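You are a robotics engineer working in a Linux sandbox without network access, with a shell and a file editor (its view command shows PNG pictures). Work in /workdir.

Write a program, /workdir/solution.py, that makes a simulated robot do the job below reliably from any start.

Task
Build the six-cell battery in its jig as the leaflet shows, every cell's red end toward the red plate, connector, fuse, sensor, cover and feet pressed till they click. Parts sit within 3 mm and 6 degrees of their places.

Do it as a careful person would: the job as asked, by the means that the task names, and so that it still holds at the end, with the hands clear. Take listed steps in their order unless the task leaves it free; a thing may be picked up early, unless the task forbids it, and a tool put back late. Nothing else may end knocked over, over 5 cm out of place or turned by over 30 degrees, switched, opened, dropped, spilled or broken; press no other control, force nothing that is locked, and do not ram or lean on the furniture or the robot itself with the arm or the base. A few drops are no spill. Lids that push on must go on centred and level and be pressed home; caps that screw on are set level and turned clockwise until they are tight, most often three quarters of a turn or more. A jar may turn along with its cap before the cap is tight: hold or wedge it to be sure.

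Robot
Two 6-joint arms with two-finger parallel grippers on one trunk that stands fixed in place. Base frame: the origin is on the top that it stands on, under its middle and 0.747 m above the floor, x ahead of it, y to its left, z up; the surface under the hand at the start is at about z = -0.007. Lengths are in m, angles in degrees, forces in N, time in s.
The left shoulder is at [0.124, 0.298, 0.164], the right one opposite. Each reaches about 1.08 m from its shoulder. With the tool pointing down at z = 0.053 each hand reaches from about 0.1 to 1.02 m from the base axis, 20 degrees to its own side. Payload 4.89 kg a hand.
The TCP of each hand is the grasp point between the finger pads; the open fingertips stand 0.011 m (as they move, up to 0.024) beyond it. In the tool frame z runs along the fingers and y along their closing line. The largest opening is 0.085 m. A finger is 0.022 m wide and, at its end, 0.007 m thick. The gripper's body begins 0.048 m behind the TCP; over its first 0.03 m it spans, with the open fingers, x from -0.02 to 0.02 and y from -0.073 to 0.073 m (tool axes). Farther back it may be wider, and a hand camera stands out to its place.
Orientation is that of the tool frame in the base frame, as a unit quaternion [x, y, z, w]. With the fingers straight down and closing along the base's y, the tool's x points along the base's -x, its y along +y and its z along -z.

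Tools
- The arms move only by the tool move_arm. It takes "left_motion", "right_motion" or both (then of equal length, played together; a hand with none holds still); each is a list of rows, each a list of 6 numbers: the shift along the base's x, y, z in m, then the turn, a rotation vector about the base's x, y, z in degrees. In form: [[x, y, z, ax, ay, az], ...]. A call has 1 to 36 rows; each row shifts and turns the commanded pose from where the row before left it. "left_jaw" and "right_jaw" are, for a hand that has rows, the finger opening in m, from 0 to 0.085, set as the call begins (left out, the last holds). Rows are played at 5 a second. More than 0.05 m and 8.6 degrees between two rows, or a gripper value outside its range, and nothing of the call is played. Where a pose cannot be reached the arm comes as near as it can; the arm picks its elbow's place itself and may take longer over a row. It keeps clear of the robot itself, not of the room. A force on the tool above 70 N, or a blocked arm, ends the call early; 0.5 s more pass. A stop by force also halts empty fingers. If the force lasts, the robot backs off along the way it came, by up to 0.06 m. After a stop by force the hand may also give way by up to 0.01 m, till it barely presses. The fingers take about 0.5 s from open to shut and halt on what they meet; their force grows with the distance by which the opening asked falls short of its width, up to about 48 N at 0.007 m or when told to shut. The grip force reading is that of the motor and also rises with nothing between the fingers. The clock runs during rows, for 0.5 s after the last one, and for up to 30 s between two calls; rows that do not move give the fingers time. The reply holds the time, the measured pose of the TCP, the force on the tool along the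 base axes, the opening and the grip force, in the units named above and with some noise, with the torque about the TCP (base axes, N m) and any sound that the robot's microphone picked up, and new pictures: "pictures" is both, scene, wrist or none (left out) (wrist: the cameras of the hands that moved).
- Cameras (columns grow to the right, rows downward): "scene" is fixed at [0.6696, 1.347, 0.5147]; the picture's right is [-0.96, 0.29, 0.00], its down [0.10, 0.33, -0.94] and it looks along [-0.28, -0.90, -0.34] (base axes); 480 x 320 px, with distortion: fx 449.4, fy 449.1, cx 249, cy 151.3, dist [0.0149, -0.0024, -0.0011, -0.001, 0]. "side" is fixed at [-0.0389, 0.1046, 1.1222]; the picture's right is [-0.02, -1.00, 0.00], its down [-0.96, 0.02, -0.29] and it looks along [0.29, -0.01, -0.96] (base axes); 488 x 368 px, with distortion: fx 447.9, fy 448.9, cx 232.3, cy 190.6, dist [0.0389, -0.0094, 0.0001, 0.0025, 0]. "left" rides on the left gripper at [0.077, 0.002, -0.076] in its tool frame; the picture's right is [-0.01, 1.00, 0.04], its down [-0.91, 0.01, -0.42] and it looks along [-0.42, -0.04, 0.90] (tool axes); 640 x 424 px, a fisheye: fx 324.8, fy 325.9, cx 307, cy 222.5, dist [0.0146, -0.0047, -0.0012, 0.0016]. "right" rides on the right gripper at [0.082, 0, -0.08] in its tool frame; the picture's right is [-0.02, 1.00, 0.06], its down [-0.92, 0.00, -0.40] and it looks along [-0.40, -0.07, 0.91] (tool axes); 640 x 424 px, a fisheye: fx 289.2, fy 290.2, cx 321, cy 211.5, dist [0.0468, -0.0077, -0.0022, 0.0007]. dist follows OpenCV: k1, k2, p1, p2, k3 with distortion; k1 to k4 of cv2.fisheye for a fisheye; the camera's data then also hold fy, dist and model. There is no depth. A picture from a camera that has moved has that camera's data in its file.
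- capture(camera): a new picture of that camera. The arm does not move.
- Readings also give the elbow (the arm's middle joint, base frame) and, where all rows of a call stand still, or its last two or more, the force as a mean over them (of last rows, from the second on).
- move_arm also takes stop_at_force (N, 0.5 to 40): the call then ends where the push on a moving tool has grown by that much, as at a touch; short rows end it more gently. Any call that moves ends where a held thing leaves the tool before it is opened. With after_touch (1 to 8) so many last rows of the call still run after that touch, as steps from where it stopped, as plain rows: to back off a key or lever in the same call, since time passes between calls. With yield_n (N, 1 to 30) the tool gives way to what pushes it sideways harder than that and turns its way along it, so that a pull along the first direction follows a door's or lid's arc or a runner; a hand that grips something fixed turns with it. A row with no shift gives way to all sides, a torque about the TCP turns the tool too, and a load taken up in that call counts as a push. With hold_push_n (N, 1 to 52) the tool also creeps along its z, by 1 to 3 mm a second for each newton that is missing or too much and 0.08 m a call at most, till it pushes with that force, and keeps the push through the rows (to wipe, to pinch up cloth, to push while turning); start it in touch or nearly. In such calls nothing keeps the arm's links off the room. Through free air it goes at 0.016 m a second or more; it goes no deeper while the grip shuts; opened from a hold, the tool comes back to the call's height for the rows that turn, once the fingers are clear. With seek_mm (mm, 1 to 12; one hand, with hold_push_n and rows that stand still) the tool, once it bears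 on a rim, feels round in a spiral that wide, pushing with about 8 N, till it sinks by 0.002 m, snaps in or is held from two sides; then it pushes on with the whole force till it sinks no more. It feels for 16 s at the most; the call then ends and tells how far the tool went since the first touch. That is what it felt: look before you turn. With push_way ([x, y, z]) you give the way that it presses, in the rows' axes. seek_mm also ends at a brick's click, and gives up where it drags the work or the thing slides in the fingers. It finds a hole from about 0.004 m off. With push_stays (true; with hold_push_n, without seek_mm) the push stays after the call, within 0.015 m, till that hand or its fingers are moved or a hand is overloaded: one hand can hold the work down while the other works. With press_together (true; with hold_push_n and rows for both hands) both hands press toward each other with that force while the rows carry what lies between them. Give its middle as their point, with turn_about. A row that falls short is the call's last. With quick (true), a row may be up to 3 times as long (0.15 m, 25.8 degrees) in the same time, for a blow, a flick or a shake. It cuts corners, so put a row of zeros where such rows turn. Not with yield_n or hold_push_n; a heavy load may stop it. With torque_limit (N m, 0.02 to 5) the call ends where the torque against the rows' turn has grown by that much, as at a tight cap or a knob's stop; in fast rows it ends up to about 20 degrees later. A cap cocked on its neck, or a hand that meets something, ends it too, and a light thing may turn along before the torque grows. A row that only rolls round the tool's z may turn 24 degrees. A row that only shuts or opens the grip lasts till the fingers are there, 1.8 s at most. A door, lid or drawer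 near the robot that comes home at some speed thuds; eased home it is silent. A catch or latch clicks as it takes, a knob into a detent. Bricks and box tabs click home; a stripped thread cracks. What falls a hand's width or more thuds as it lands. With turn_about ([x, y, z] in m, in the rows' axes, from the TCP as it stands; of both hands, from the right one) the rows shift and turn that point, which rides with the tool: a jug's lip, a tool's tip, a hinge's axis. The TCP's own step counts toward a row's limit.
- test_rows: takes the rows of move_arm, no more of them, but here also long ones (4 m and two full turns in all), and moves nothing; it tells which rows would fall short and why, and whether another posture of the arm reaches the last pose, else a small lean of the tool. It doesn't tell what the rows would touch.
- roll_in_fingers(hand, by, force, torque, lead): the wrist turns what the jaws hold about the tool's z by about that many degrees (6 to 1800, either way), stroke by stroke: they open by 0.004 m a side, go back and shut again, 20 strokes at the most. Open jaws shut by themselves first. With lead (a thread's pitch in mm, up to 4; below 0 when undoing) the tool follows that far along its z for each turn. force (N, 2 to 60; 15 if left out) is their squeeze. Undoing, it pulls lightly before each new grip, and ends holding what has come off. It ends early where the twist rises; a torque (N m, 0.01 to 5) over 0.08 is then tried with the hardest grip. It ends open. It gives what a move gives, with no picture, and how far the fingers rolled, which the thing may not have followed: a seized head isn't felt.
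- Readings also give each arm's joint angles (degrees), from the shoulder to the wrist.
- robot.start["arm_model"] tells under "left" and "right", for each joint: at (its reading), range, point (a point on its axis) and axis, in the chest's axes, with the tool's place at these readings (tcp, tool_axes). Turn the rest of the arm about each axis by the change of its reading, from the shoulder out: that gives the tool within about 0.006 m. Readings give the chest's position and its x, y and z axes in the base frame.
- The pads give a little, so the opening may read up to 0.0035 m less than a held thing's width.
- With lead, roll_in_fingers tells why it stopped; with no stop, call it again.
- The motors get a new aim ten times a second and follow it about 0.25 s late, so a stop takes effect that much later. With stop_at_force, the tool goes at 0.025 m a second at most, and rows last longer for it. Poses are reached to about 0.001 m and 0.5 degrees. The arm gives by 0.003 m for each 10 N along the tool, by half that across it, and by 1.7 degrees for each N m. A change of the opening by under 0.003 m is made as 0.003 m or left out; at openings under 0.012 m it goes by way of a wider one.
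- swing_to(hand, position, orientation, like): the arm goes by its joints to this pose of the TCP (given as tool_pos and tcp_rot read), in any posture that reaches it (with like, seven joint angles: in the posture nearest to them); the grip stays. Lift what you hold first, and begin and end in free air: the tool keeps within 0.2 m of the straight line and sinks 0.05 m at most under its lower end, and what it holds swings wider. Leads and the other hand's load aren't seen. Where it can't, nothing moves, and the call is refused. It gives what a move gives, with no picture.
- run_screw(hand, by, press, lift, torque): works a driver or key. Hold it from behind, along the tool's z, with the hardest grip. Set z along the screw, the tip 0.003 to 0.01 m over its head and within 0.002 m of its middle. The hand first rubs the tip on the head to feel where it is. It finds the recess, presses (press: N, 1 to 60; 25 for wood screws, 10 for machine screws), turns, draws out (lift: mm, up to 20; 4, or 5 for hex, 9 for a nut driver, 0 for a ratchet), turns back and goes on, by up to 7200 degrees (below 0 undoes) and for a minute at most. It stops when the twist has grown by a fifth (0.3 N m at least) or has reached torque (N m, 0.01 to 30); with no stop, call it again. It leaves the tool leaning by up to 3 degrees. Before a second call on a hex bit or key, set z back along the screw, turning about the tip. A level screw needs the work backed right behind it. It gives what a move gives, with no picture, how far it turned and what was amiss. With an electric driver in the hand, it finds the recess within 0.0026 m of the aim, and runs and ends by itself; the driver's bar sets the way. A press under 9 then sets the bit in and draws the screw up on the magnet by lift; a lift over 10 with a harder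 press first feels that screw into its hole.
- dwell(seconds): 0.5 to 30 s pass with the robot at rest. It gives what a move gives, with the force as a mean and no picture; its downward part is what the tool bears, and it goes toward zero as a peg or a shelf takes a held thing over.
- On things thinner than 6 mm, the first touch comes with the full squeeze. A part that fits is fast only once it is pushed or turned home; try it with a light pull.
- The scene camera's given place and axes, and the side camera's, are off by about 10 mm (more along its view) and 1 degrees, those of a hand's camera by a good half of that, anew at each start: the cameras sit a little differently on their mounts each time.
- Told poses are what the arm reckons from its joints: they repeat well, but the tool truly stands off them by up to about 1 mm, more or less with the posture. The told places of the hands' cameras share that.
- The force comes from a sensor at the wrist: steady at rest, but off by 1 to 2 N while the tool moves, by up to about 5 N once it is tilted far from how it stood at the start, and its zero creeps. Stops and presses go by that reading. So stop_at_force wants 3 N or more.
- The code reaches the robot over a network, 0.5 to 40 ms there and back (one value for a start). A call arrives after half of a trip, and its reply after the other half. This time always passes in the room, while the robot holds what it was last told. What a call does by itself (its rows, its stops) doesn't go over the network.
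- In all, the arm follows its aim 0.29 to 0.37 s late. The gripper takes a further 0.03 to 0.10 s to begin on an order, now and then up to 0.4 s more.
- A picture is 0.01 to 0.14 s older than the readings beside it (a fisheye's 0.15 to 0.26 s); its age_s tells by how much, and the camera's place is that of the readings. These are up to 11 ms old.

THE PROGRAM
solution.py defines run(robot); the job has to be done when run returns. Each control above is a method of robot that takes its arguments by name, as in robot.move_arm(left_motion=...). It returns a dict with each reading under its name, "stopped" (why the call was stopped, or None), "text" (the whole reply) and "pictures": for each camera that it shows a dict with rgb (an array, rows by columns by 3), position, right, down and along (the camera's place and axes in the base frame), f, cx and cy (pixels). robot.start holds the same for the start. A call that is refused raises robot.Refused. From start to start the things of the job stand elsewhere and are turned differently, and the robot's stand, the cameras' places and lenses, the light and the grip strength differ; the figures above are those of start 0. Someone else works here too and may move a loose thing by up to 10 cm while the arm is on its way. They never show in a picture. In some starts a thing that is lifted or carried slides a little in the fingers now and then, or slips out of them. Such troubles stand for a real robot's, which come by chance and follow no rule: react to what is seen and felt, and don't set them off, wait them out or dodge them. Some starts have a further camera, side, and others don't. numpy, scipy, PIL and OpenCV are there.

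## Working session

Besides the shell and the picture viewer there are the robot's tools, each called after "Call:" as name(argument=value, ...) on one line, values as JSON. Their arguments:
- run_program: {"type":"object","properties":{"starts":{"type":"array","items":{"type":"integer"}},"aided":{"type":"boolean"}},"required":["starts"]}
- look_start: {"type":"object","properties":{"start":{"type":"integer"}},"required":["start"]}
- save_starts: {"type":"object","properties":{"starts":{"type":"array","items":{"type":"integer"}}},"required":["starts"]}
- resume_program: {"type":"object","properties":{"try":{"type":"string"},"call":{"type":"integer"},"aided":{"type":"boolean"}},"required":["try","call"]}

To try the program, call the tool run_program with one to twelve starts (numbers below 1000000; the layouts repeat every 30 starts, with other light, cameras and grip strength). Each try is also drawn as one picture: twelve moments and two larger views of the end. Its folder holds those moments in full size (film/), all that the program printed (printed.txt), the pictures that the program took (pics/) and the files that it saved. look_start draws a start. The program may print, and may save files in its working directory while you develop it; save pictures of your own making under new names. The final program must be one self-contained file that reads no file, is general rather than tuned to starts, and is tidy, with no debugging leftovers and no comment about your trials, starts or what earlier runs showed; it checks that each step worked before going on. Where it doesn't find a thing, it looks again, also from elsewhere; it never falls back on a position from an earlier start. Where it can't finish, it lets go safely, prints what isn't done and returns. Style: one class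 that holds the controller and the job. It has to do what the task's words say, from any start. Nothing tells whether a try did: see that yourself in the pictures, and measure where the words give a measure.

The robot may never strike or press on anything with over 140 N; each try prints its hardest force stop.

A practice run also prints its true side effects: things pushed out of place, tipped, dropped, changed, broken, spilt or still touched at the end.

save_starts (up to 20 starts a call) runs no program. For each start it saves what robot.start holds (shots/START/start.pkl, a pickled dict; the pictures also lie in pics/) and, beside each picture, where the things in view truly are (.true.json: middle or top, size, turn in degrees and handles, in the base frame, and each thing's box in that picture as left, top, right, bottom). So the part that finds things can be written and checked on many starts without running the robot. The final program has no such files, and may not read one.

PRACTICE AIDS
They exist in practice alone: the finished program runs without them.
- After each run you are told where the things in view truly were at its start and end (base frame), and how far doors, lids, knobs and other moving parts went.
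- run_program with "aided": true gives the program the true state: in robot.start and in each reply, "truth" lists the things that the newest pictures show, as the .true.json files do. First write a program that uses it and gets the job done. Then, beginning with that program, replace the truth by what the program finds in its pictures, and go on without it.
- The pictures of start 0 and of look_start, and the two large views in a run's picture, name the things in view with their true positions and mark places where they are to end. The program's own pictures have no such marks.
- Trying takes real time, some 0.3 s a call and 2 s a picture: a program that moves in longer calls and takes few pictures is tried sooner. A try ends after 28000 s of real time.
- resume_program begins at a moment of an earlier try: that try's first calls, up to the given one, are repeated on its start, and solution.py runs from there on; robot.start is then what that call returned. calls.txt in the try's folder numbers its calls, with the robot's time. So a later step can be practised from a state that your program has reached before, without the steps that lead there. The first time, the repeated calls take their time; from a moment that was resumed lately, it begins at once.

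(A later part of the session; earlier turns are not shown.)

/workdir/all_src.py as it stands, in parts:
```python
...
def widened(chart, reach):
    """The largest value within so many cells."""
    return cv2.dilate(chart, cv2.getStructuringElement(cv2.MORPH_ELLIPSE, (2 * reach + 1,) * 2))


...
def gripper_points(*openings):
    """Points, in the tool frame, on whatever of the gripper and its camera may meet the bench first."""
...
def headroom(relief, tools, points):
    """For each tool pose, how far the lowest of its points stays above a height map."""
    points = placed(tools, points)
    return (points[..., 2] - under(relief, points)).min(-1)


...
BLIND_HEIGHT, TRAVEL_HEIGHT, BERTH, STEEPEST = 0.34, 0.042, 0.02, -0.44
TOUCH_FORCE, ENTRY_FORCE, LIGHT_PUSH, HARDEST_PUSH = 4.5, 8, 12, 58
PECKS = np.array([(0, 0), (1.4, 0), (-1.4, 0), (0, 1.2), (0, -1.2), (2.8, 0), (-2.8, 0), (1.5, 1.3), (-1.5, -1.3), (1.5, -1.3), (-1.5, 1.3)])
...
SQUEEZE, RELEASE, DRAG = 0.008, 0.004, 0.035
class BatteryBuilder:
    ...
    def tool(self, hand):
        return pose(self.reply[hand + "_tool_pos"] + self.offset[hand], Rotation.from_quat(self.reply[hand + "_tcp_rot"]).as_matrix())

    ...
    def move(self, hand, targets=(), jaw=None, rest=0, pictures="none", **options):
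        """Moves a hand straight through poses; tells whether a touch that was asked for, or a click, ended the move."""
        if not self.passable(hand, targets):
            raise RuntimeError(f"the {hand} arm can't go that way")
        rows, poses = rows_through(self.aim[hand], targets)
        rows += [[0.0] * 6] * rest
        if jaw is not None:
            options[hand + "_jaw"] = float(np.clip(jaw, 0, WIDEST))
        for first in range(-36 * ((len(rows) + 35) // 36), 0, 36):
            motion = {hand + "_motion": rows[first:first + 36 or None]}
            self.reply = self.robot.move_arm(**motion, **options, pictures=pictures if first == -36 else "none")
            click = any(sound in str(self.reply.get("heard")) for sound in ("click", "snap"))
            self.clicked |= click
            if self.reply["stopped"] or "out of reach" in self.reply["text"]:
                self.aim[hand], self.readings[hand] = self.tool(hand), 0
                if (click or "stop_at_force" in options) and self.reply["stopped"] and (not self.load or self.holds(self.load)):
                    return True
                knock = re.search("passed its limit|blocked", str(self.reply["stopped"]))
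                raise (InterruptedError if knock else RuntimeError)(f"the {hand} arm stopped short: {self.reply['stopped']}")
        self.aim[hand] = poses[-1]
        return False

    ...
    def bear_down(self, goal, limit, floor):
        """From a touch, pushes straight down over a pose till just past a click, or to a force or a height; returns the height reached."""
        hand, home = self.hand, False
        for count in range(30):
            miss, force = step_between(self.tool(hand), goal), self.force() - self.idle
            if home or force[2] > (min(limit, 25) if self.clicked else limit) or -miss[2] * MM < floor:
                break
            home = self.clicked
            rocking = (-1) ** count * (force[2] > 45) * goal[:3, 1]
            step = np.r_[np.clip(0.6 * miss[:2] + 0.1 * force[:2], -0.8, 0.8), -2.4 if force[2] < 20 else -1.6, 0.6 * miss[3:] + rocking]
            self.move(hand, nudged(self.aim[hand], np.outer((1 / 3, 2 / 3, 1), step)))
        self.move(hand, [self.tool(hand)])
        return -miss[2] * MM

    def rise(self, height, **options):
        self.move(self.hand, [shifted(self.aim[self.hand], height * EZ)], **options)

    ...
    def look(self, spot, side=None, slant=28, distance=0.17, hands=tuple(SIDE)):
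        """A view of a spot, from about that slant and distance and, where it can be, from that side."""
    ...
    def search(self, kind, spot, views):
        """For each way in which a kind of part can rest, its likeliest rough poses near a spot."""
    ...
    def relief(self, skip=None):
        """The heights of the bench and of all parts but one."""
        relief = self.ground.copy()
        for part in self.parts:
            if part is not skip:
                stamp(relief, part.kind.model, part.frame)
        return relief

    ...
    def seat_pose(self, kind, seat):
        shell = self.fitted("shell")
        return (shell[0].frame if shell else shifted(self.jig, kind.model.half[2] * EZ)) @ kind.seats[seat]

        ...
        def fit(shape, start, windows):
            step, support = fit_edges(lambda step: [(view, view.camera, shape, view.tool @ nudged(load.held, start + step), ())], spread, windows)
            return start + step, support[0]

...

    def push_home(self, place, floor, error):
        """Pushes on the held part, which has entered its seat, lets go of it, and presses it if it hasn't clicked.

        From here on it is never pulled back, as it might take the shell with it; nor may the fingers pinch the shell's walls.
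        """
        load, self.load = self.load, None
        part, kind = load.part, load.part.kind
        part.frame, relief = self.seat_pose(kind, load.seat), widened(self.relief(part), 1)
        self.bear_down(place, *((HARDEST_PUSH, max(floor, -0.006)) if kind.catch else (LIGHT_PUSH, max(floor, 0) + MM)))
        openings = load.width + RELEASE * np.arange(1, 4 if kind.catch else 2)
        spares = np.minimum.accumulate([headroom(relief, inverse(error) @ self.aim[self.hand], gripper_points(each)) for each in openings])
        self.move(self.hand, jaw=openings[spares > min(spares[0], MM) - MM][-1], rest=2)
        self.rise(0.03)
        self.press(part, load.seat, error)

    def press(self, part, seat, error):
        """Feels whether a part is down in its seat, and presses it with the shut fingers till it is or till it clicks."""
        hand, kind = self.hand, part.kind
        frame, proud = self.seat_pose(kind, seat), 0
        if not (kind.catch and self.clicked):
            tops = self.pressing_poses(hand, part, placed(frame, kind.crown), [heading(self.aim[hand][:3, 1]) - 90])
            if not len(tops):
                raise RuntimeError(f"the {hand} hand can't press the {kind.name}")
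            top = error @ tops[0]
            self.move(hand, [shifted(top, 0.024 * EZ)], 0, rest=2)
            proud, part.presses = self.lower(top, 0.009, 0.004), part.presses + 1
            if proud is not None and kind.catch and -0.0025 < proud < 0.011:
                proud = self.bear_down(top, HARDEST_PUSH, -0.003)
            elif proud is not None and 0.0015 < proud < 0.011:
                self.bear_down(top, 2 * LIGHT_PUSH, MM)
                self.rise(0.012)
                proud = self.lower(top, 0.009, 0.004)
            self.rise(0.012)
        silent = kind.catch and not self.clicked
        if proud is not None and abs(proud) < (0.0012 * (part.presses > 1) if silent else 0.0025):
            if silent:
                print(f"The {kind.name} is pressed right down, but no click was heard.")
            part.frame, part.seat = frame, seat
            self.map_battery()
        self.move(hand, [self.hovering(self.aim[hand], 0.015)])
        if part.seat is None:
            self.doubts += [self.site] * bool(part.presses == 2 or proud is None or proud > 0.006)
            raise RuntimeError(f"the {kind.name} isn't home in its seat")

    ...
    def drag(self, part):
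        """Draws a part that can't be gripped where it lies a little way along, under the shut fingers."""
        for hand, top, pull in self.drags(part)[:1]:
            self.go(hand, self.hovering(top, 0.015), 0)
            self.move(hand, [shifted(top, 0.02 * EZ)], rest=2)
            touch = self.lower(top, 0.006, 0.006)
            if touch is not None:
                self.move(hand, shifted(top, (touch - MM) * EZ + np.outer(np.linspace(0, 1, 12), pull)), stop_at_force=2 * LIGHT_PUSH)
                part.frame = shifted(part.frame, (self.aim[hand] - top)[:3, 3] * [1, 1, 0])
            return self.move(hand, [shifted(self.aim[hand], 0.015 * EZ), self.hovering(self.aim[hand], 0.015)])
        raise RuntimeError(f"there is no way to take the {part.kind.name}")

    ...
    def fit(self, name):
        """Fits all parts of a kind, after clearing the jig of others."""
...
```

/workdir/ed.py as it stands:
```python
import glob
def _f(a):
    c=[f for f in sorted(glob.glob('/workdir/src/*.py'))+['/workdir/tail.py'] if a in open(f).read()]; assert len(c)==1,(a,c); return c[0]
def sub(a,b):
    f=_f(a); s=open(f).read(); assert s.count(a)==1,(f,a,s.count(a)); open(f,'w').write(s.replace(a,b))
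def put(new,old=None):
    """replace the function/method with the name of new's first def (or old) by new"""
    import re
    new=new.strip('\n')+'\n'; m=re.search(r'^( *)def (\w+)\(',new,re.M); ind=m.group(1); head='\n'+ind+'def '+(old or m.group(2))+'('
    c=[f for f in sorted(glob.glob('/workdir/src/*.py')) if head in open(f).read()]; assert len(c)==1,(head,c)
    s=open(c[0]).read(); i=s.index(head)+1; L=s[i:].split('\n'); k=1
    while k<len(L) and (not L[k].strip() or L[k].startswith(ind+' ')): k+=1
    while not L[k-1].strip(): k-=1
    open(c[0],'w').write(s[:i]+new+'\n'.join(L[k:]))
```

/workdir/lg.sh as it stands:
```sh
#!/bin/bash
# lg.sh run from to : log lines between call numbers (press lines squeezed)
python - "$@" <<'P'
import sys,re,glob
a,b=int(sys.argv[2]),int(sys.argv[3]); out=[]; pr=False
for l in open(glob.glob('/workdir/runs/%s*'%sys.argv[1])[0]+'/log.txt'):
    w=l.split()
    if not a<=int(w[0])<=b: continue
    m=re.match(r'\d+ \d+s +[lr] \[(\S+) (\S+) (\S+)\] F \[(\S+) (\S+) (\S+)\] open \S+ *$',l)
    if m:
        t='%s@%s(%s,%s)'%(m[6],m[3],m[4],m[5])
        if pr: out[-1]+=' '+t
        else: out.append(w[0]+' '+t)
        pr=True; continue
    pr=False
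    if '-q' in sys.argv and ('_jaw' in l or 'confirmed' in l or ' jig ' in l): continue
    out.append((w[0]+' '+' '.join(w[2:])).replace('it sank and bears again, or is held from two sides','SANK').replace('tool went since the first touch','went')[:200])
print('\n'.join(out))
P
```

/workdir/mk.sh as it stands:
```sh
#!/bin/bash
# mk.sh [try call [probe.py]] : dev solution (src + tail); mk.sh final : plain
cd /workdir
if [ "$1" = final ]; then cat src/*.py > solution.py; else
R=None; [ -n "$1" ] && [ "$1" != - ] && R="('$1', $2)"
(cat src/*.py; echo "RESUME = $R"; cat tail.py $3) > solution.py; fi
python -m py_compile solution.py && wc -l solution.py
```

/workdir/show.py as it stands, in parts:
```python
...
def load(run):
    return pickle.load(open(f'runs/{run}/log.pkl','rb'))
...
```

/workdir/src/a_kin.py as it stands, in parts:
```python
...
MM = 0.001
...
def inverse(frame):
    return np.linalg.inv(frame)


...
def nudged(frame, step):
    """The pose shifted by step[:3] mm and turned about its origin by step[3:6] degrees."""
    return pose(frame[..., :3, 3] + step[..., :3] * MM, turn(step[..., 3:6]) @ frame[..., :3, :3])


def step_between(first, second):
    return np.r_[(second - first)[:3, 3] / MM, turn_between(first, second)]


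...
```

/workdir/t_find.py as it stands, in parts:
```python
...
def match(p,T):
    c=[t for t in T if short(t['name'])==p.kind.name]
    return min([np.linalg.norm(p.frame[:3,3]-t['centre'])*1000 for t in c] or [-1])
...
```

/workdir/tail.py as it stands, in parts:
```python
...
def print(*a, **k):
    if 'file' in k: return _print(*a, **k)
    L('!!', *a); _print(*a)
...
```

```bash
cd /workdir && for r in 016 017 019 02 03; do python t_snap.py $r sensor,fuse,connector,cover,foot; done | grep -E "(3[5-9]|4[0-9]|5[0-9]|6[0-9])@" | python -c "
import sys,re
for l in sys.stdin:
    w=l.split(); o=w[:5]
    for i,x in enumerate(w[5:],5):
        m=re.match(r'(\d+)@',x)
        if not m or '*' in x or 'POP' in x or not re.match(r'\d+@',w[i-1]) or not re.match(r'\d+@[-\d.]+$',w[i+1]): o.append(x)
    print(' '.join(o)[:200])
"
```

```text
016/34 cove w62 tip -0.5 L2.8 16@3.5 38@3.1 42@2.2* J-0@2.3 END 0.6
016/36 fuse w8 tip 3.4 L7.9 L9.0 L9.6 L9.5 L10.4 L10.3 L10.5 L9.2 L10.3 L10.4 L9.3 L9.3 L7.2 L7.2 L7.1 L7.0 L6.7 L7.9 L8.0 L6.5 7@7.6 32@-1.1 J1@-1.6 L4.6 9@8.5 39@6.0 2@2.6* END -0.7
016/48 foot w13 tip 1.1 L7.0 LNone 10@1.5 24@-1.6 J-0@-0.9 L2.0 9@8.1 38@7.1 41@6.0* END -16.1
016/51 foot w13 tip 1.0 LNone 10@2.4 45@-0.9 J2@-0.4 L2.0 9@8.6 45@7.5 49@6.9* END 2.2
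016/51 foot w13 tip 1.0 L1.4 14@1.6 43@1.1 47@0.2* J0@-0.5 END 2.2
017/45 sens w8 tip -0.2 LNone 9@1.1 40@0.8 42@-0.2* J0@0.1 END None
017/45 cove w58 tip -0.9 L2.7 15@2.7 38@2.3 39@1.5* J0@1.7 END 0.2
017/53 cove w58 tip -0.9 L2.5 12@1.6 30@-5.8 J1@-5.5 L2.0 12@13.8 35@13.3 38@12.2* END 1.2
017/53 foot w14 tip 1.3 L2.2 13@2.3 25@-1.2 J2@-1.1 L2.3 13@8.6 40@7.8 43@6.6* END 1.5
019/52 cove w63 tip -0.4 L2.6 13@3.6 35@2.8 36@2.1* J0@1.4 END 1.6
019/57 cove w60 tip -0.6 L2.4 14@2.2 43@1.0 44@0.5* J0@0.6 END 0.8
019/57 foot w14 tip 0.7 L2.6 14@2.5 32@2.1 35@1.1* J0@0.6 END 1.8
019/57 foot w14 tip 0.7 LNone 11@1.7 37@1.0 40@0.1* J0@0.2 END 1.8
019/59 foot w14 tip 2.3 L1.3 12@1.4 58@0.2 J-1@-0.0 L7.2 9@12.5 57@11.6 END 1
020/60 cove w55 tip -1.2 L12.0 L11.8 L11.9 L7.7 L12.3 L7.8 14@4.6 41@4.2 32@-0.2* J1@-0.7 END 0.6
020/61 foot w14 tip 1.6 LNone 11@1.3 37@-1.6 J1@-1.2 L2.4 11@8.2 44@7.3 47@6.3* END None
020/62 sens w8 tip 0.4 LNone 9@1.0 45@-0.8 J1@-0.2 L0.8 13@8.4 45@7.7 48@6.4* END 1.3
020/62 foot w13 tip 1.1 L1.6 14@2.3 38@-1.0 J2@-1.5 L1.9 12@7.8 42@7.2 45@6.1* END 2
020/62 foot w13 tip 1.1 LNone 14@2.0 40@1.5 40@0.3* J1@-0.2 END 2
020/64 foot w15 tip 1.8 LNone 13@1.1 42@0.1 42@-1.8* J0@-2.2 END None
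020/64 foot w15 tip 0.8 LNone 9@0.8 35@0.3 36@-0.8* J0@-0.5 END None
020/66 cove w57 tip -1.0 L2.6 14@2.8 40@2.4 42@1.2* J1@0.4 END 1.3
021/67 cove w62 tip -0.5 L2.5 14@2.7 29@-5.2 J0@-4.9 L1.6 11@14.9 36@14.5 38@13.6* END 1.7
021/72 cove w58 tip -2.9 L2.2 7@2.9 24@-3.4 J1@-3.0 L2.2 31@14.9 61@14.6 END 1.2
021/72 foot w14 tip 1.4 L2.0 15@1.8 22@-2.0 J1@-1.9 L2.4 12@7.9 40@7.1 43@5.9* END 1.4
023/68 foot w14 tip 0.7 LNone 10@1.3 41@-0.8 J-1@-0.6 L2.3 10@9.2 40@8.4 42@7.4* END 1.8
023/68 foot w14 tip 0.7 LNone 10@1.4 38@-0.7 J1@-0.5 L2.4 11@9.5 40@8.8 43@7.6* END 1.8
023/76 foot w14 tip 2.1 L7.6 L6.5 L7.9 LNone 13@2.1 39@-0.7 J2@-0.3 L2.4 14@7.8 40@7.1 46@6.1* END 2.6
023/76 foot w14 tip 0.8 LNone 11@1.3 33@-0.5 J2@-0.4 L2.3 11@9.6 42@8.9 44@8.1* END 2.6
023/79 cove w57 tip -1.0 L2.5 14@1.9 39@1.2 39@-0.3* J0@-0.2 END 1.3
023/79 foot w13 tip 1.3 LNone 9@1.6 47@0.9 46@-0.4* J0@-0.1 END 1.6
024/103 sens w7 tip 1.1 LNone 8@1.0 23@-1.2 J0@-0.8 L1.0 11@7.5 48@6.5 52@6.1* END 0.4
024/103 foot w13 tip 1.5 LNone 12@0.6 23@-2.5 J3@-2.1 L1.8 11@6.6 48@5.9 48@4.6* END 1.6
024/80 cove w57 tip -2.0 L2.3 14@3.2 24@-3.9 J2@-4.6 L1.8 12@15.0 47@14.2 49@13.4* END 1.3
024/82 foot w15 tip 0.9 LNone 12@2.5 24@-0.1 J0@0.4 L2.5 11@10.3 33@9.7 37@8.6* END None
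027/119 sens w8 tip 0.0 L6.6 8@1.2 42@0.9 45@-0.3* J-0@0.1 END 0.2
027/83 cove w58 tip -0.9 L2.5 12@2.5 38@1.4 40@0.6* J1@0.8 END 1.2
027/84 foot w14 tip 1.3 L2.1 13@1.4 42@1.4 42@0.3* J-0@0.8 END 1.5
027/85 sens w8 tip 0.2 LNone 8@0.8 36@0.1 36@-1.0* J-0@-0.8 END 1.2
027/86 conn w7 tip 1.8 L6.1 11@5.7 45@2.2 41@-1.3* J1@-1.1 END 0.7
027/86 fuse w7 tip -0.8 L6.0 L6.3 L6.0 L6.1 L5.9 L6.5 L6.3 L6.7 L6.4 L6.1 L6.8 L6.1 11@8.1 42@3.9 40@1.3* J2@1.8 END 1.4
027/86 sens w7 tip 0.2 LNone 14@1.0 38@0.6 42@-0.4* J0@-0.1 END 0.4
027/86 foot w13 tip 1.6 L2.2 12@2.2 36@1.5 38@1.0* J-1@1.4 END None
027/86 foot w13 tip 1.6 LNone 11@1.1 32@0.7 35@-0.4* J1@-0.0 END None
027/87 cove w60 tip -1.6 L2.6 13@3.0 43@2.1 44@1.5* J1@1.7 END 0.9
029/102 foot w14 tip 1.3 LNone 10@0.7 20@-2.5 J-1@-2.1 L2.1 11@7.1 44@6.5 44@5.6* END 1.5
029/97 cove w62 tip -0.5 L2.4 15@2.5 43@2.0 44@1.0* J1@1.1 END 1.7
029/98 sens w8 tip 0.1 LNone 11@1.9 33@1.4 35@0.5* J0@0.8 END 0.2
029/98 foot w14 tip 0.7 L6.8 L3.2 12@3.1 38@2.6 40@1.4* J-1@1.1 END 1.8
029/98 foot w14 tip 0.7 L2.9 13@3.4 49@-0.5 J3@-0.2 L2.6 11@10.0 45@8.9 46@7.7* END 1.8
029/99 sens w8 tip -0.1 LNone 9@2.1 51@1.0 53@0.6* 3@1.6!POP J1@1.2 END 1.2
030/106 foot w14 tip 0.8 L1.4 14@1.9 43@1.5 45@0.7* J0@1.0 END None
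030/108 foot w13 tip 1.1 L1.9 14@1.8 15@-1.6 J1@-1.2 L2.0 12@7.5 35@7.0 38@5.9* END 1.9
030/110 cove w57 tip -1.0 L2.2 12@2.7 39@2.5 42@1.2* J0@1.4 END 1.3
030/110 foot w13 tip 1.2 L2.1 14@2.1 32@1.9 35@0.8* J0@0.2 END None
030/111 sens w8 tip 0.3 LNone 13@0.8 35@0.5 37@-0.4* J2@0.1 END None
030/112 conn w9 tip 4.3 L7.2 10@7.5 35@4.3 27@0.4* J0@0.5 END 1.2
031/113 foot w14 tip 1.3 L7.8 L2.4 13@2.2 32@-1.8 J2@-1.5 L2.6 11@8.4 39@7.3 42@6.3* END 1.5
031/113 foot w14 tip 1.3 L2.3 14@2.2 30@-2.0 J3@-1.9 L2.1 11@7.7 40@6.6 43@5.8* END 1.5
031/114 sens w8 tip -0.3 LNone 10@1.3 44@0.6 47@0.0* J1@0.2 END 0.3
031/115 cove w61 tip -0.6 L2.7 13@2.9 38@2.6 42@1.5* J-1@1.7 END 1.8
031/118 foot w14 tip 1.3 8@2.0 LNone 13@1.9 40@-2.8 J4@-1.9 L1.9 12@7.6 44@7.2 46@6.1* END 1.5
031/118 foot w14 tip 1.3 LNone 12@2.1 36@-1.2 J3@-1.1 L1.8 14@8.8 46@8.0 45@7.1* END 1.5
031/138 conn w8 tip 3.2 L6.2 11@6.1 39@1.2 38@-0.9* J1@-1.0 END 0.6
033/114 sens w8 tip -0.3 LNone 14@1.8 46@1.4 47@0.4* J-0@0.5!POP END 2.3
```

```bash
cd /workdir && n=$(grep "== cover" runs/021_start72/log.txt | head -1 | cut -d' ' -f1); ./lg.sh 021_start72 $n $((n+190)) | cut -c1-260 | head -48
```

```text
955 == cover [100.5 300.5 8.2] wall 1158
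967 examined up [-0 -0 1] est-true [0.5 0.3 1.1] yaw 0 tilt 2
967 plan right seat 0 w 58/70 tilt 13>15 tip [-46.5 0 -0.2] [258 -114.4 23.6]
976 confirmed [0.9 -0.3 -0 -0 -0 -0] est-true [1.4 -0 1.1] yaw 0 tilt 2
977 r ht_jaw 0.07 [159.7 297.8 90.2] F [0 -0 0] open 70.1/0
981 lower None err [-0.1 0 0.3]
982 r ht_jaw 0.05 [152.1 298.7 29.1] F [-0 -0 1] open 58.1/21
988 r [219.5 -64.5 102.5] F [-0 2 0] open 49.7/0 the held thing left the tool
988 !! cover: the right arm stopped short: stopped in row 34 (right hand): the held thing left the tool; the commanded pose is now the measured one
989 r ht_jaw 0.0557 [219.5 -64.5 102.4] F [-0 1 0] open 55.7/0
997 stock cover [240 -46] 1.01 MISSING []
997 == cover [240.2 -46.6 33] wall 1210
1006 examined up [0 0 1] est-true [0.2 -0.5 -0] yaw -0 tilt 2
1006 plan left seat 0 w 58/70 tilt 2>0 tip [0 0 -2.9] [258 -114.4 23.6]
1012 confirmed [0.1 -0.1 0 -0 -0 0] est-true [0.3 -0.6 -0] yaw -0 tilt 2
1013 l ft_jaw 0.07 [238.3 -46 88.7] F [1 0 1] open 70.1/0
1017 lower None err [0.3 -0.7 0.8]
1018 l ft_jaw 0.05 [239.7 -46.2 49.9] F [0 -0 3] open 58.1/22
1026 load [0.4 -0.1 0 0 0.1 -0.3] sup None est-true [0.3 -0.7 0.4] yaw 1 tilt 1
1026 jig [0.2 -0.1 0.3 0 -0 -0.1] shell [0.1 -0.5 -0]
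1030 lower 2.2 err [-0 0.3 2.2]
1032 7@43(-0,5) 11@42.9(0,3) 16@42.6(-1,3) 19@42(-1,4) 23@41(-2,4) 22@38.3(-2,2) 23@38(-2,1) 24@36.7(1,-1)
1049 l ft_jaw 0.062 [258.2 -115.3 37.1] F [0 0 1] open 62.4/0
1055 lower 2.2 err [0.2 0 2.2]
1059 13@55.8(-0,3) 17@55.7(-1,2) 22@55.3(-1,3) 24@55.2(-2,4) 29@55.1(-2,2) 31@55(-0,3) 35@54.9(-0,2) 38@54.8(-0,2) 42@54.8(-1,4) 46@54.9(-2,1) 49@54.9(-3,1) 54@54.8(-3,3) 56@54.8(-1,5) 61@54.7(-3,2)
1091 !! cover: the cover isn't home in its seat
1092 l ft_jaw 0.006 [258.6 -115.2 91.6] F [1 0 -0] open 6.0/0
1094 == cover [258 -114.4 23.6] wall 1320
1103 examined up [0 -0 1] est-true [0.4 -0.4 -0] yaw -0 tilt 0
1103 plan right seat 0 w 58/70 tilt 0>0 tip [-10 0 -0.9] [258 -114.4 23.6]
1109 confirmed [0.2 -0.2 0 -0 -0 0] est-true [0.5 -0.6 -0] yaw -0 tilt 0
1110 r ht_jaw 0.07 [257.4 -104.7 87.7] F [-0 -0 2] open 70.3/0
1114 lower None err [-0.2 0.4 -0.1]
1115 r ht_jaw 0.05 [257.6 -104.2 44.5] F [-1 -0 1] open 58.1/21
1119 15@44.3(-0,-1) 20@43.9(-2,-1) 24@43.2(-1,-1) 20@40.6(-1,0) 19@37.1(0,-0)
1130 r ht_jaw 0.062 [257 -104.3 37.3] F [-1 -1 1] open 62.4/0
1136 lower 2.1 err [-0.1 0.4 2.1]
1140 12@55.6(-2,2) 20@55.4(-2,1) 25@55.3(-3,0)
```

```bash
cd /workdir && ./lg.sh 021_start72 1136 1300 | cut -c1-260 | head -40; grep FINAL runs/021_start72/log.txt; grep -c snap runs/0[23]*/log.txt | grep -v ":6"; python t_snap.py 0[23] cover | python -c "
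import sys,re
o=[]
for l in sys.stdin:
    m=re.search(r'(\d+)@[-\d.]+\*',l); o.append((int(m[1]) if m else -1,l.split()[0]))
print(sorted(o))"
```

```text
1136 lower 2.1 err [-0.1 0.4 2.1]
1140 12@55.6(-2,2) 20@55.4(-2,1) 25@55.3(-3,0) 28@55.2(-1,0)
1148 r [258.2 -114 54.2] F [0 3 30] open 0.0/12 {'heard': 'snap'}
1154 == foot [247.3 -553.4 9.9] wall 1382
1163 examined up [-0 0 1] est-true [-0.4 0.2 -1.5] yaw -99 tilt 0
1163 plan right seat 0 w 14/26 tilt 15>15 tip [-0 -1.6 1.6] [271.7 -19.8 30.4]
1166 confirmed [-0.1 -0.4 0 0 -0 0] est-true [-0.5 -0.2 -1.5] yaw -99 tilt 0
1167 r ht_jaw 0.0256 [240.8 -566.1 89.8] F [0 -0 -0] open 25.7/0
1171 lower None err [-0.1 -0.2 -0.4]
1172 r ht_jaw 0.0056 [245.2 -557.6 33.3] F [-0 -1 1] open 13.2/16
1180 load [-0 0 -0.1 0 -0.1 0] sup None est-true [0.8 0.4 -1.4] yaw -99 tilt 0
1180 jig [0.1 0.1 0.7 -0.1 0 0] shell [0.5 -0.5 0.1]
1184 lower None err [0 -0.1 0.3]
1188 12@56.2(0,-3) 20@56(-2,-1)
1193 r ht_jaw 0.0176 [277.5 -19.1 56.1] F [-0 -1 3] open 18.5/0
1199 lower 2.3 err [0.4 -0.1 2.3]
1203 13@64.7(-1,1) 18@64.3(-1,0) 23@64.1(-3,-1)
1209 r [272 -19.2 63.2] F [-3 -2 24] open 0.0/12 {'heard': 'snap'}
1215 == foot [51.2 -114.7 3.9] wall 1444
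1224 examined up [-0 -0 1] est-true [0.4 -0.3 -0.1] yaw 9 tilt 0
1224 plan right seat 1 w 14/26 tilt 0>0 tip [0 0 1.4] [288 -205.2 30.4]
1227 confirmed [-0.2 -0.2 -0 0 0 0.3] est-true [0.2 -0.5 -0.1] yaw 10 tilt 0
1228 r ht_jaw 0.0256 [51.8 -114.1 87.2] F [-1 -0 0] open 25.7/0
1232 lower None err [-0.2 -0 -0]
1233 r ht_jaw 0.0056 [51.1 -114.6 29.7] F [-1 1 0] open 12.7/16
1241 load [0.4 -0 0.4 -0 -0.4 -0] sup None est-true [-0.1 -0.3 -0.1] yaw 11 tilt 0
1241 jig [0.1 0.1 0.4 0 -0.1 0.1] shell [0.2 -0.6 0]
1245 lower 2.0 err [0.2 0.4 2]
1249 15@58.6(-2,2) 20@58.1(-3,-2) 17@55.2(-1,2) 22@54.8(-1,-1)
1258 r ht_jaw 0.0176 [288.2 -205.7 54.9] F [-1 -0 1] open 18.0/0
1264 lower 2.4 err [0.1 0.7 2.4]
1268 12@64.7(-1,-1) 21@64.5(-3,2) 23@64.4(-2,2) 29@64.3(-3,2) 31@64.2(-1,1) 37@64.1(-2,1) 40@63.9(-2,1)
1282 r [288 -204.4 62.7] F [-2 1 43] open 0.0/12 {'heard': 'snap'}
1289 r ht_jaw 0.006 [287.9 -203.4 99.7] F [-1 -0 0] open 6.0/0
1293 !! The battery is built.
1293 FINAL shell [0.1 -0.1 0.2 0.1]; minus [0.2 0.8 0.5] y-180 t0; link [0 0.4 0.5] y-180 t0; link [0.1 0.6 0.5] y0 t0; plus [-0 0.2 0.5] y-180 t0; board [-0.5 0.3 -0] y-180 t0; conne [0 0.9 0.5] y0 t
1293 done wall 1523 cpu 218
1293 1466s FINAL shell [0.1 -0.1 0.2 0.1]; minus [0.2 0.8 0.5] y-180 t0; link [0 0.4 0.5] y-180 t0; link [0.1 0.6 0.5] y0 t0; plus [-0 0.2 0.5] y-180 t0; board [-0.5 0.3 -0] y-180 t0; conne [0 0.9 0.5] y0 t0; cell [-0.3 0.5 -0.3] y0 t8; cell [0.5 0.7 -0.3] y0 t8; cell [0.3 -0.5 0.7] y0 t8; cell [-0.4 0.3 -0.3] y0 t8; cell [-0.4 1 0.7] y0 t8; cell [-0.5 0.1 0.7] y0 t8; cover [0 0 1.2] y0 t0; foot [0.2 0.3 1.4] y-11 t0; foot [-0.4 0.6 1.4] y99 t0; foot [0.2 0.3 14.4] y-11 t0
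runs/021_start68/log.txt:0
runs/024_start119/log.txt:0
runs/025_start119/log.txt:0
runs/026_start119/log.txt:0
runs/031_start114/log.txt:3
runs/032_start114/log.txt:0
runs/033_start114/log.txt:4
[(-1, '021/72'), (0, '021/70'), (0, '027/119'), (0, '030/105'), (0, '030/112'), (1, '020/65'), (1, '029/102'), (1, '031/113'), (2, '023/76'), (2, '029/96'), (2, '031/138'), (3, '033/114'), (8, '027/84'), (10, '023/68'), (10, '027/86'), (12, '030/108'), (12, '030/111'), (15, '031/116'), (16, '020/62'), (16, '020/63'), (16, '027/81'), (16, '029/100'), (16, '030/109'), (16, '031/117'), (17, '021/71'), (17, '031/118'), (18, '020/61'), (18, '023/77'), (18, '024/103'), (18, '024/104'), (18, '029/99'), (19, '023/104'), (20, '029/101'), (21, '021/73'), (21, '030/106'), (23, '020/64'), (23, '027/85'), (24, '024/78'), (28, '024/82'), (32, '020/60'), (33, '029/98'), (38, '021/67'), (39, '023/79'), (40, '027/83'), (42, '020/66'), (42, '030/110'), (42, '031/115'), (44, '027/87'), (44, '029/97'), (49, '024/80')]
```

```bash
cd /workdir && python - <<'P'
from ed import *
sub('''TOUCH_FORCE, ENTRY_FORCE, LIGHT_PUSH, HARDEST_PUSH = 4.5, 8, 12, 58''','''TOUCH_FORCE, ENTRY_FORCE, LIGHT_PUSH, FIRM_PUSH, HARDEST_PUSH = 4.5, 8, 12, 25, 58''')
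sub('''            click = any(sound in str(self.reply.get("heard")) for sound in ("click", "snap"))
            self.clicked |= click
''','''            sounds = re.findall("click|snap|pop", str(self.reply.get("heard")))
            self.clicked = sounds[-1] != "pop" if sounds else self.clicked
''')
sub('''if (click or "stop_at_force" in options)''','''if (sounds or "stop_at_force" in options)''')
sub('''(min(limit, 25) if self.clicked else limit)''','''(min(limit, FIRM_PUSH) if self.clicked else limit)''')
sub('''        self.move(hand, [self.tool(hand)])
        return -miss[2] * MM''','''        slack = step_between(self.aim[hand], self.tool(hand))
        self.move(hand, nudged(self.aim[hand], np.linspace(0, slack, 2 + int(abs(slack[2]) / 2))[1:]))
        return -miss[2] * MM''')
sub('''self.bear_down(top, 2 * LIGHT_PUSH, MM)''','''self.bear_down(top, FIRM_PUSH, MM)''')
sub('''stop_at_force=2 * LIGHT_PUSH''','''stop_at_force=FIRM_PUSH''')
put('''
    def push_home(self, place, floor, error):
        """Pushes on the held part, which has entered its seat, lets go of it, and presses it if it hasn't clicked.

        It is never pulled back, as it might take the shell with it, and not pushed hard with the fingertips just over a wall.
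        """
        load, self.load = self.load, None
        part, kind = load.part, load.part.kind
        part.frame, relief = self.seat_pose(kind, load.seat), widened(self.relief(part), 1)
        if kind.catch:
            cramped = (self.aim[self.hand] - place)[2, 3] - floor < 0.0025
            self.bear_down(place, FIRM_PUSH if cramped else HARDEST_PUSH, max(floor, -0.006))
        else:
            self.bear_down(place, LIGHT_PUSH, max(floor, 0) + MM)
        openings = load.width + RELEASE * np.arange(1, 4 if kind.catch else 2)
        spares = np.minimum.accumulate([headroom(relief, inverse(error) @ self.aim[self.hand], gripper_points(each)) for each in openings])
        self.move(self.hand, jaw=openings[spares > min(spares[0], MM) - MM][-1], rest=2)
        self.rise(0.03)
        self.press(part, load.seat, error)
''')
P
grep -n "def rows_through" -A22 src/*.py; grep -n "def nudged" -A8 src/a_kin.py;  grep -n "def step_between" -A5 src/a_kin.py
cat > probes/p_sens.py <<'P'
def probe(B):
    B.fit('sensor')
    B.look(B.jig[:3,3])
P
./mk.sh 031_start114 633 probes/p_sens.py
```

```text
src/a_kin.py:212:def rows_through(start, targets):
src/a_kin.py-213-    """The rows, rounded as the robot rounds them, that lead through poses; and the poses before and after each."""
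src/a_kin.py-214-    rows, poses = [], [start]
src/a_kin.py-215-    for target in targets:
src/a_kin.py-216-        count = max(np.linalg.norm((target - poses[-1])[:3, 3]) / 0.045, np.linalg.norm(turn_between(poses[-1], target)) / 8, 1)
src/a_kin.py-217-        for left in range(int(np.ceil(count)), 0, -1):
src/a_kin.py-218-            step = (step_between(poses[-1], target) / left).round(1)
src/a_kin.py-219-            rows.append((step * ROW_UNITS).tolist())
src/a_kin.py-220-            poses.append(nudged(poses[-1], step))
src/a_kin.py-221-    return rows, np.array(poses)
src/a_kin.py-222-
src/a_kin.py-223-
src/a_kin.py-224-def between(poses):
src/a_kin.py-225-    """The poses a third and two thirds of the way from each pose to the next."""
src/a_kin.py-226-    steps = np.array([step_between(first, second) for first, second in zip(poses, poses[1:])])
src/a_kin.py-227-    return np.concatenate([nudged(poses[:-1], share * steps) for share in (1 / 3, 2 / 3)])
src/a_kin.py-228-
src/a_kin.py-229-
src/a_kin.py-230-def arc(hand, start, goal):
src/a_kin.py-231-    """Tool poses, about a row apart, along which the joints turn evenly and the height changes evenly."""
src/a_kin.py-232-    ends = arm_state(hand, [start, goal])[0]
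src/a_kin.py-233-    path = tool_poses(hand, np.linspace(*ends, 40))
src/a_kin.py-234-    twists = np.degrees(Rotation.from_matrix(path[1:, :3, :3] @ path[:-1, :3, :3].transpose(0, 2, 1)).magnitude())
52:def nudged(frame, step):
53-    """The pose shifted by step[:3] mm and turned about its origin by step[3:6] degrees."""
54-    return pose(frame[..., :3, 3] + step[..., :3] * MM, turn(step[..., 3:6]) @ frame[..., :3, :3])
55-
56-
57-def step_between(first, second):
58-    return np.r_[(second - first)[:3, 3] / MM, turn_between(first, second)]
59-
60-
57:def step_between(first, second):
58-    return np.r_[(second - first)[:3, 3] / MM, turn_between(first, second)]
59-
60-
61-def scaled(frame, factor):
62-    return frame * [factor, factor, factor, 1]
2246 solution.py
```

Call:
resume_program(try="031_start114", call=633, aided=true)

```text
start 114: the program ran to its end; ended at 923 s after 90 calls; force stops 0; side effects: none; picture: runs/034_start114/film.png
truly, at the start (base frame, m): battery shell middle [0.339, 0.244, 0.009], turned -82.0 degrees; minus plate middle [0.174, -0.154, 0.002], turned 30.0 degrees; link plate middle [0.092, 0.286, -0.004], turned 41.0 degrees; link plate middle [0.175, 0.156, 0.008], turned 48.0 degrees; plus plate middle [-0.003, 0.142, 0.002], turned -107.0 degrees; battery cell middle [0.241, -0.259, 0.003], turned -11.0 degrees; battery cell middle [0.367, -0.031, 0.003], turned 158.0 degrees; battery cell middle [0.237, -0.374, 0.009], turned -94.0 degrees; battery cell middle [0.4, -0.178, 0.003], turned 9.0 degrees; battery cell middle [0.338, -0.243, 0.003], turned 175.0 degrees; battery cell middle [0.373, -0.618, 0.003], turned 85.0 degrees; protection board middle [0.56, -0.387, 0.003], turned 180.0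 degrees; battery connector middle [0.294, -0.333, 0.005], turned 39.0 degrees; thermal fuse middle [0.367, -0.538, 0.004], turned -158.0 degrees; heat sensor middle [0.213, -0.457, -0.002], turned -6.0 degrees; battery cover middle [0.238, 0.213, 0.006], turned 108.0 degrees
truly, at the end (base frame, m): battery shell middle [0.278, -0.094, 0.013], turned -79.0 degrees; minus plate middle [0.253, 0.009, 0.015], turned -79.0 degrees; link plate middle [0.279, -0.13, 0.015], turned 101.0 degrees; link plate middle [0.266, -0.061, 0.015], turned -79.0 degrees; plus plate middle [0.293, -0.199, 0.015], turned 101.0 degrees; battery cell middle [0.241, -0.259, 0.003], turned -11.0 degrees; battery cell middle [0.367, -0.031, 0.003], turned 158.0 degrees; battery cell middle [0.237, -0.374, 0.009], turned -94.0 degrees; battery cell middle [0.4, -0.178, 0.003], turned 9.0 degrees; battery cell middle [0.338, -0.243, 0.003], turned 175.0 degrees; battery cell middle [0.373, -0.618, 0.003], turned 85.0 degrees; protection board middle [0.291, -0.048, 0.016], turned 101.0 degrees; battery connector middle [0.303, -0.108, 0.017], turned -79.0 degrees; thermal fuse middle [0.308, -0.137, 0.016], turned -79.0 degrees; heat sensor middle [0.313, -0.159, 0.015], turned -79.0 degrees; battery cover middle [0.238, 0.213, 0.006], turned 108.0 degrees
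EXC IndexError('list index out of range')
```

```bash
cd /workdir && ./lg.sh 034_start114 655 730 | cut -c1-250
```

```text
660 load [-0 0 -0.1 -0 0.4 0] sup None est-true [0.1 0.5 -0.3] yaw -0 tilt 2
660 jig [0.5 -0.4 0.3 -0 0 -0.1] shell [-0.6 -0.3 -0.1]
664 lower None err [0.6 -0.1 0.4]
668 15@40.1(0,-1) 20@40(-1,-1) 25@39.9(0,-1) 30@39.8(1,-0)
677 r ht_jaw 0.0198 [311.9 -158.1 39.5] F [1 -1 0] open 19.2/0
683 lower 1.4 err [0.4 0 1.4]
687 11@48.9(0,-0) 20@48.5(-1,-2) 22@48.5(1,-2) 28@48.3(-1,-1) 30@48.3(1,-0) 35@48.1(2,-0) 38@48.1(2,-0) 43@48(0,-0)
703 r [311.8 -158.4 47.2] F [1 1 43] open 0.0/68 {'heard': 'snap'}
712 EXC IndexError('list index out of range') [('run', 2230), ('probe', 2246), ('look', 1121)]
722 leaflet [87.7 237.9] -1.8 0.968
722 FINAL shell [0.6 -0.6 -0.1 0.1]; minus [0.3 0.6 0.5] y0 t0; link [0.1 -0.4 0.5] y-180 t0; link [0.7 -0 0.5] y0 t0; plus [-0.2 0.2 0.5] y-180 t0; board [0.7 0.1 1] y-180 t0; conne [0.6 0.4 0.5] y0 
722 done wall 87 cpu 13
```

```bash
cd /workdir && cp -r src old/src_034 && ./mk.sh
```

```text
2243 solution.py
```

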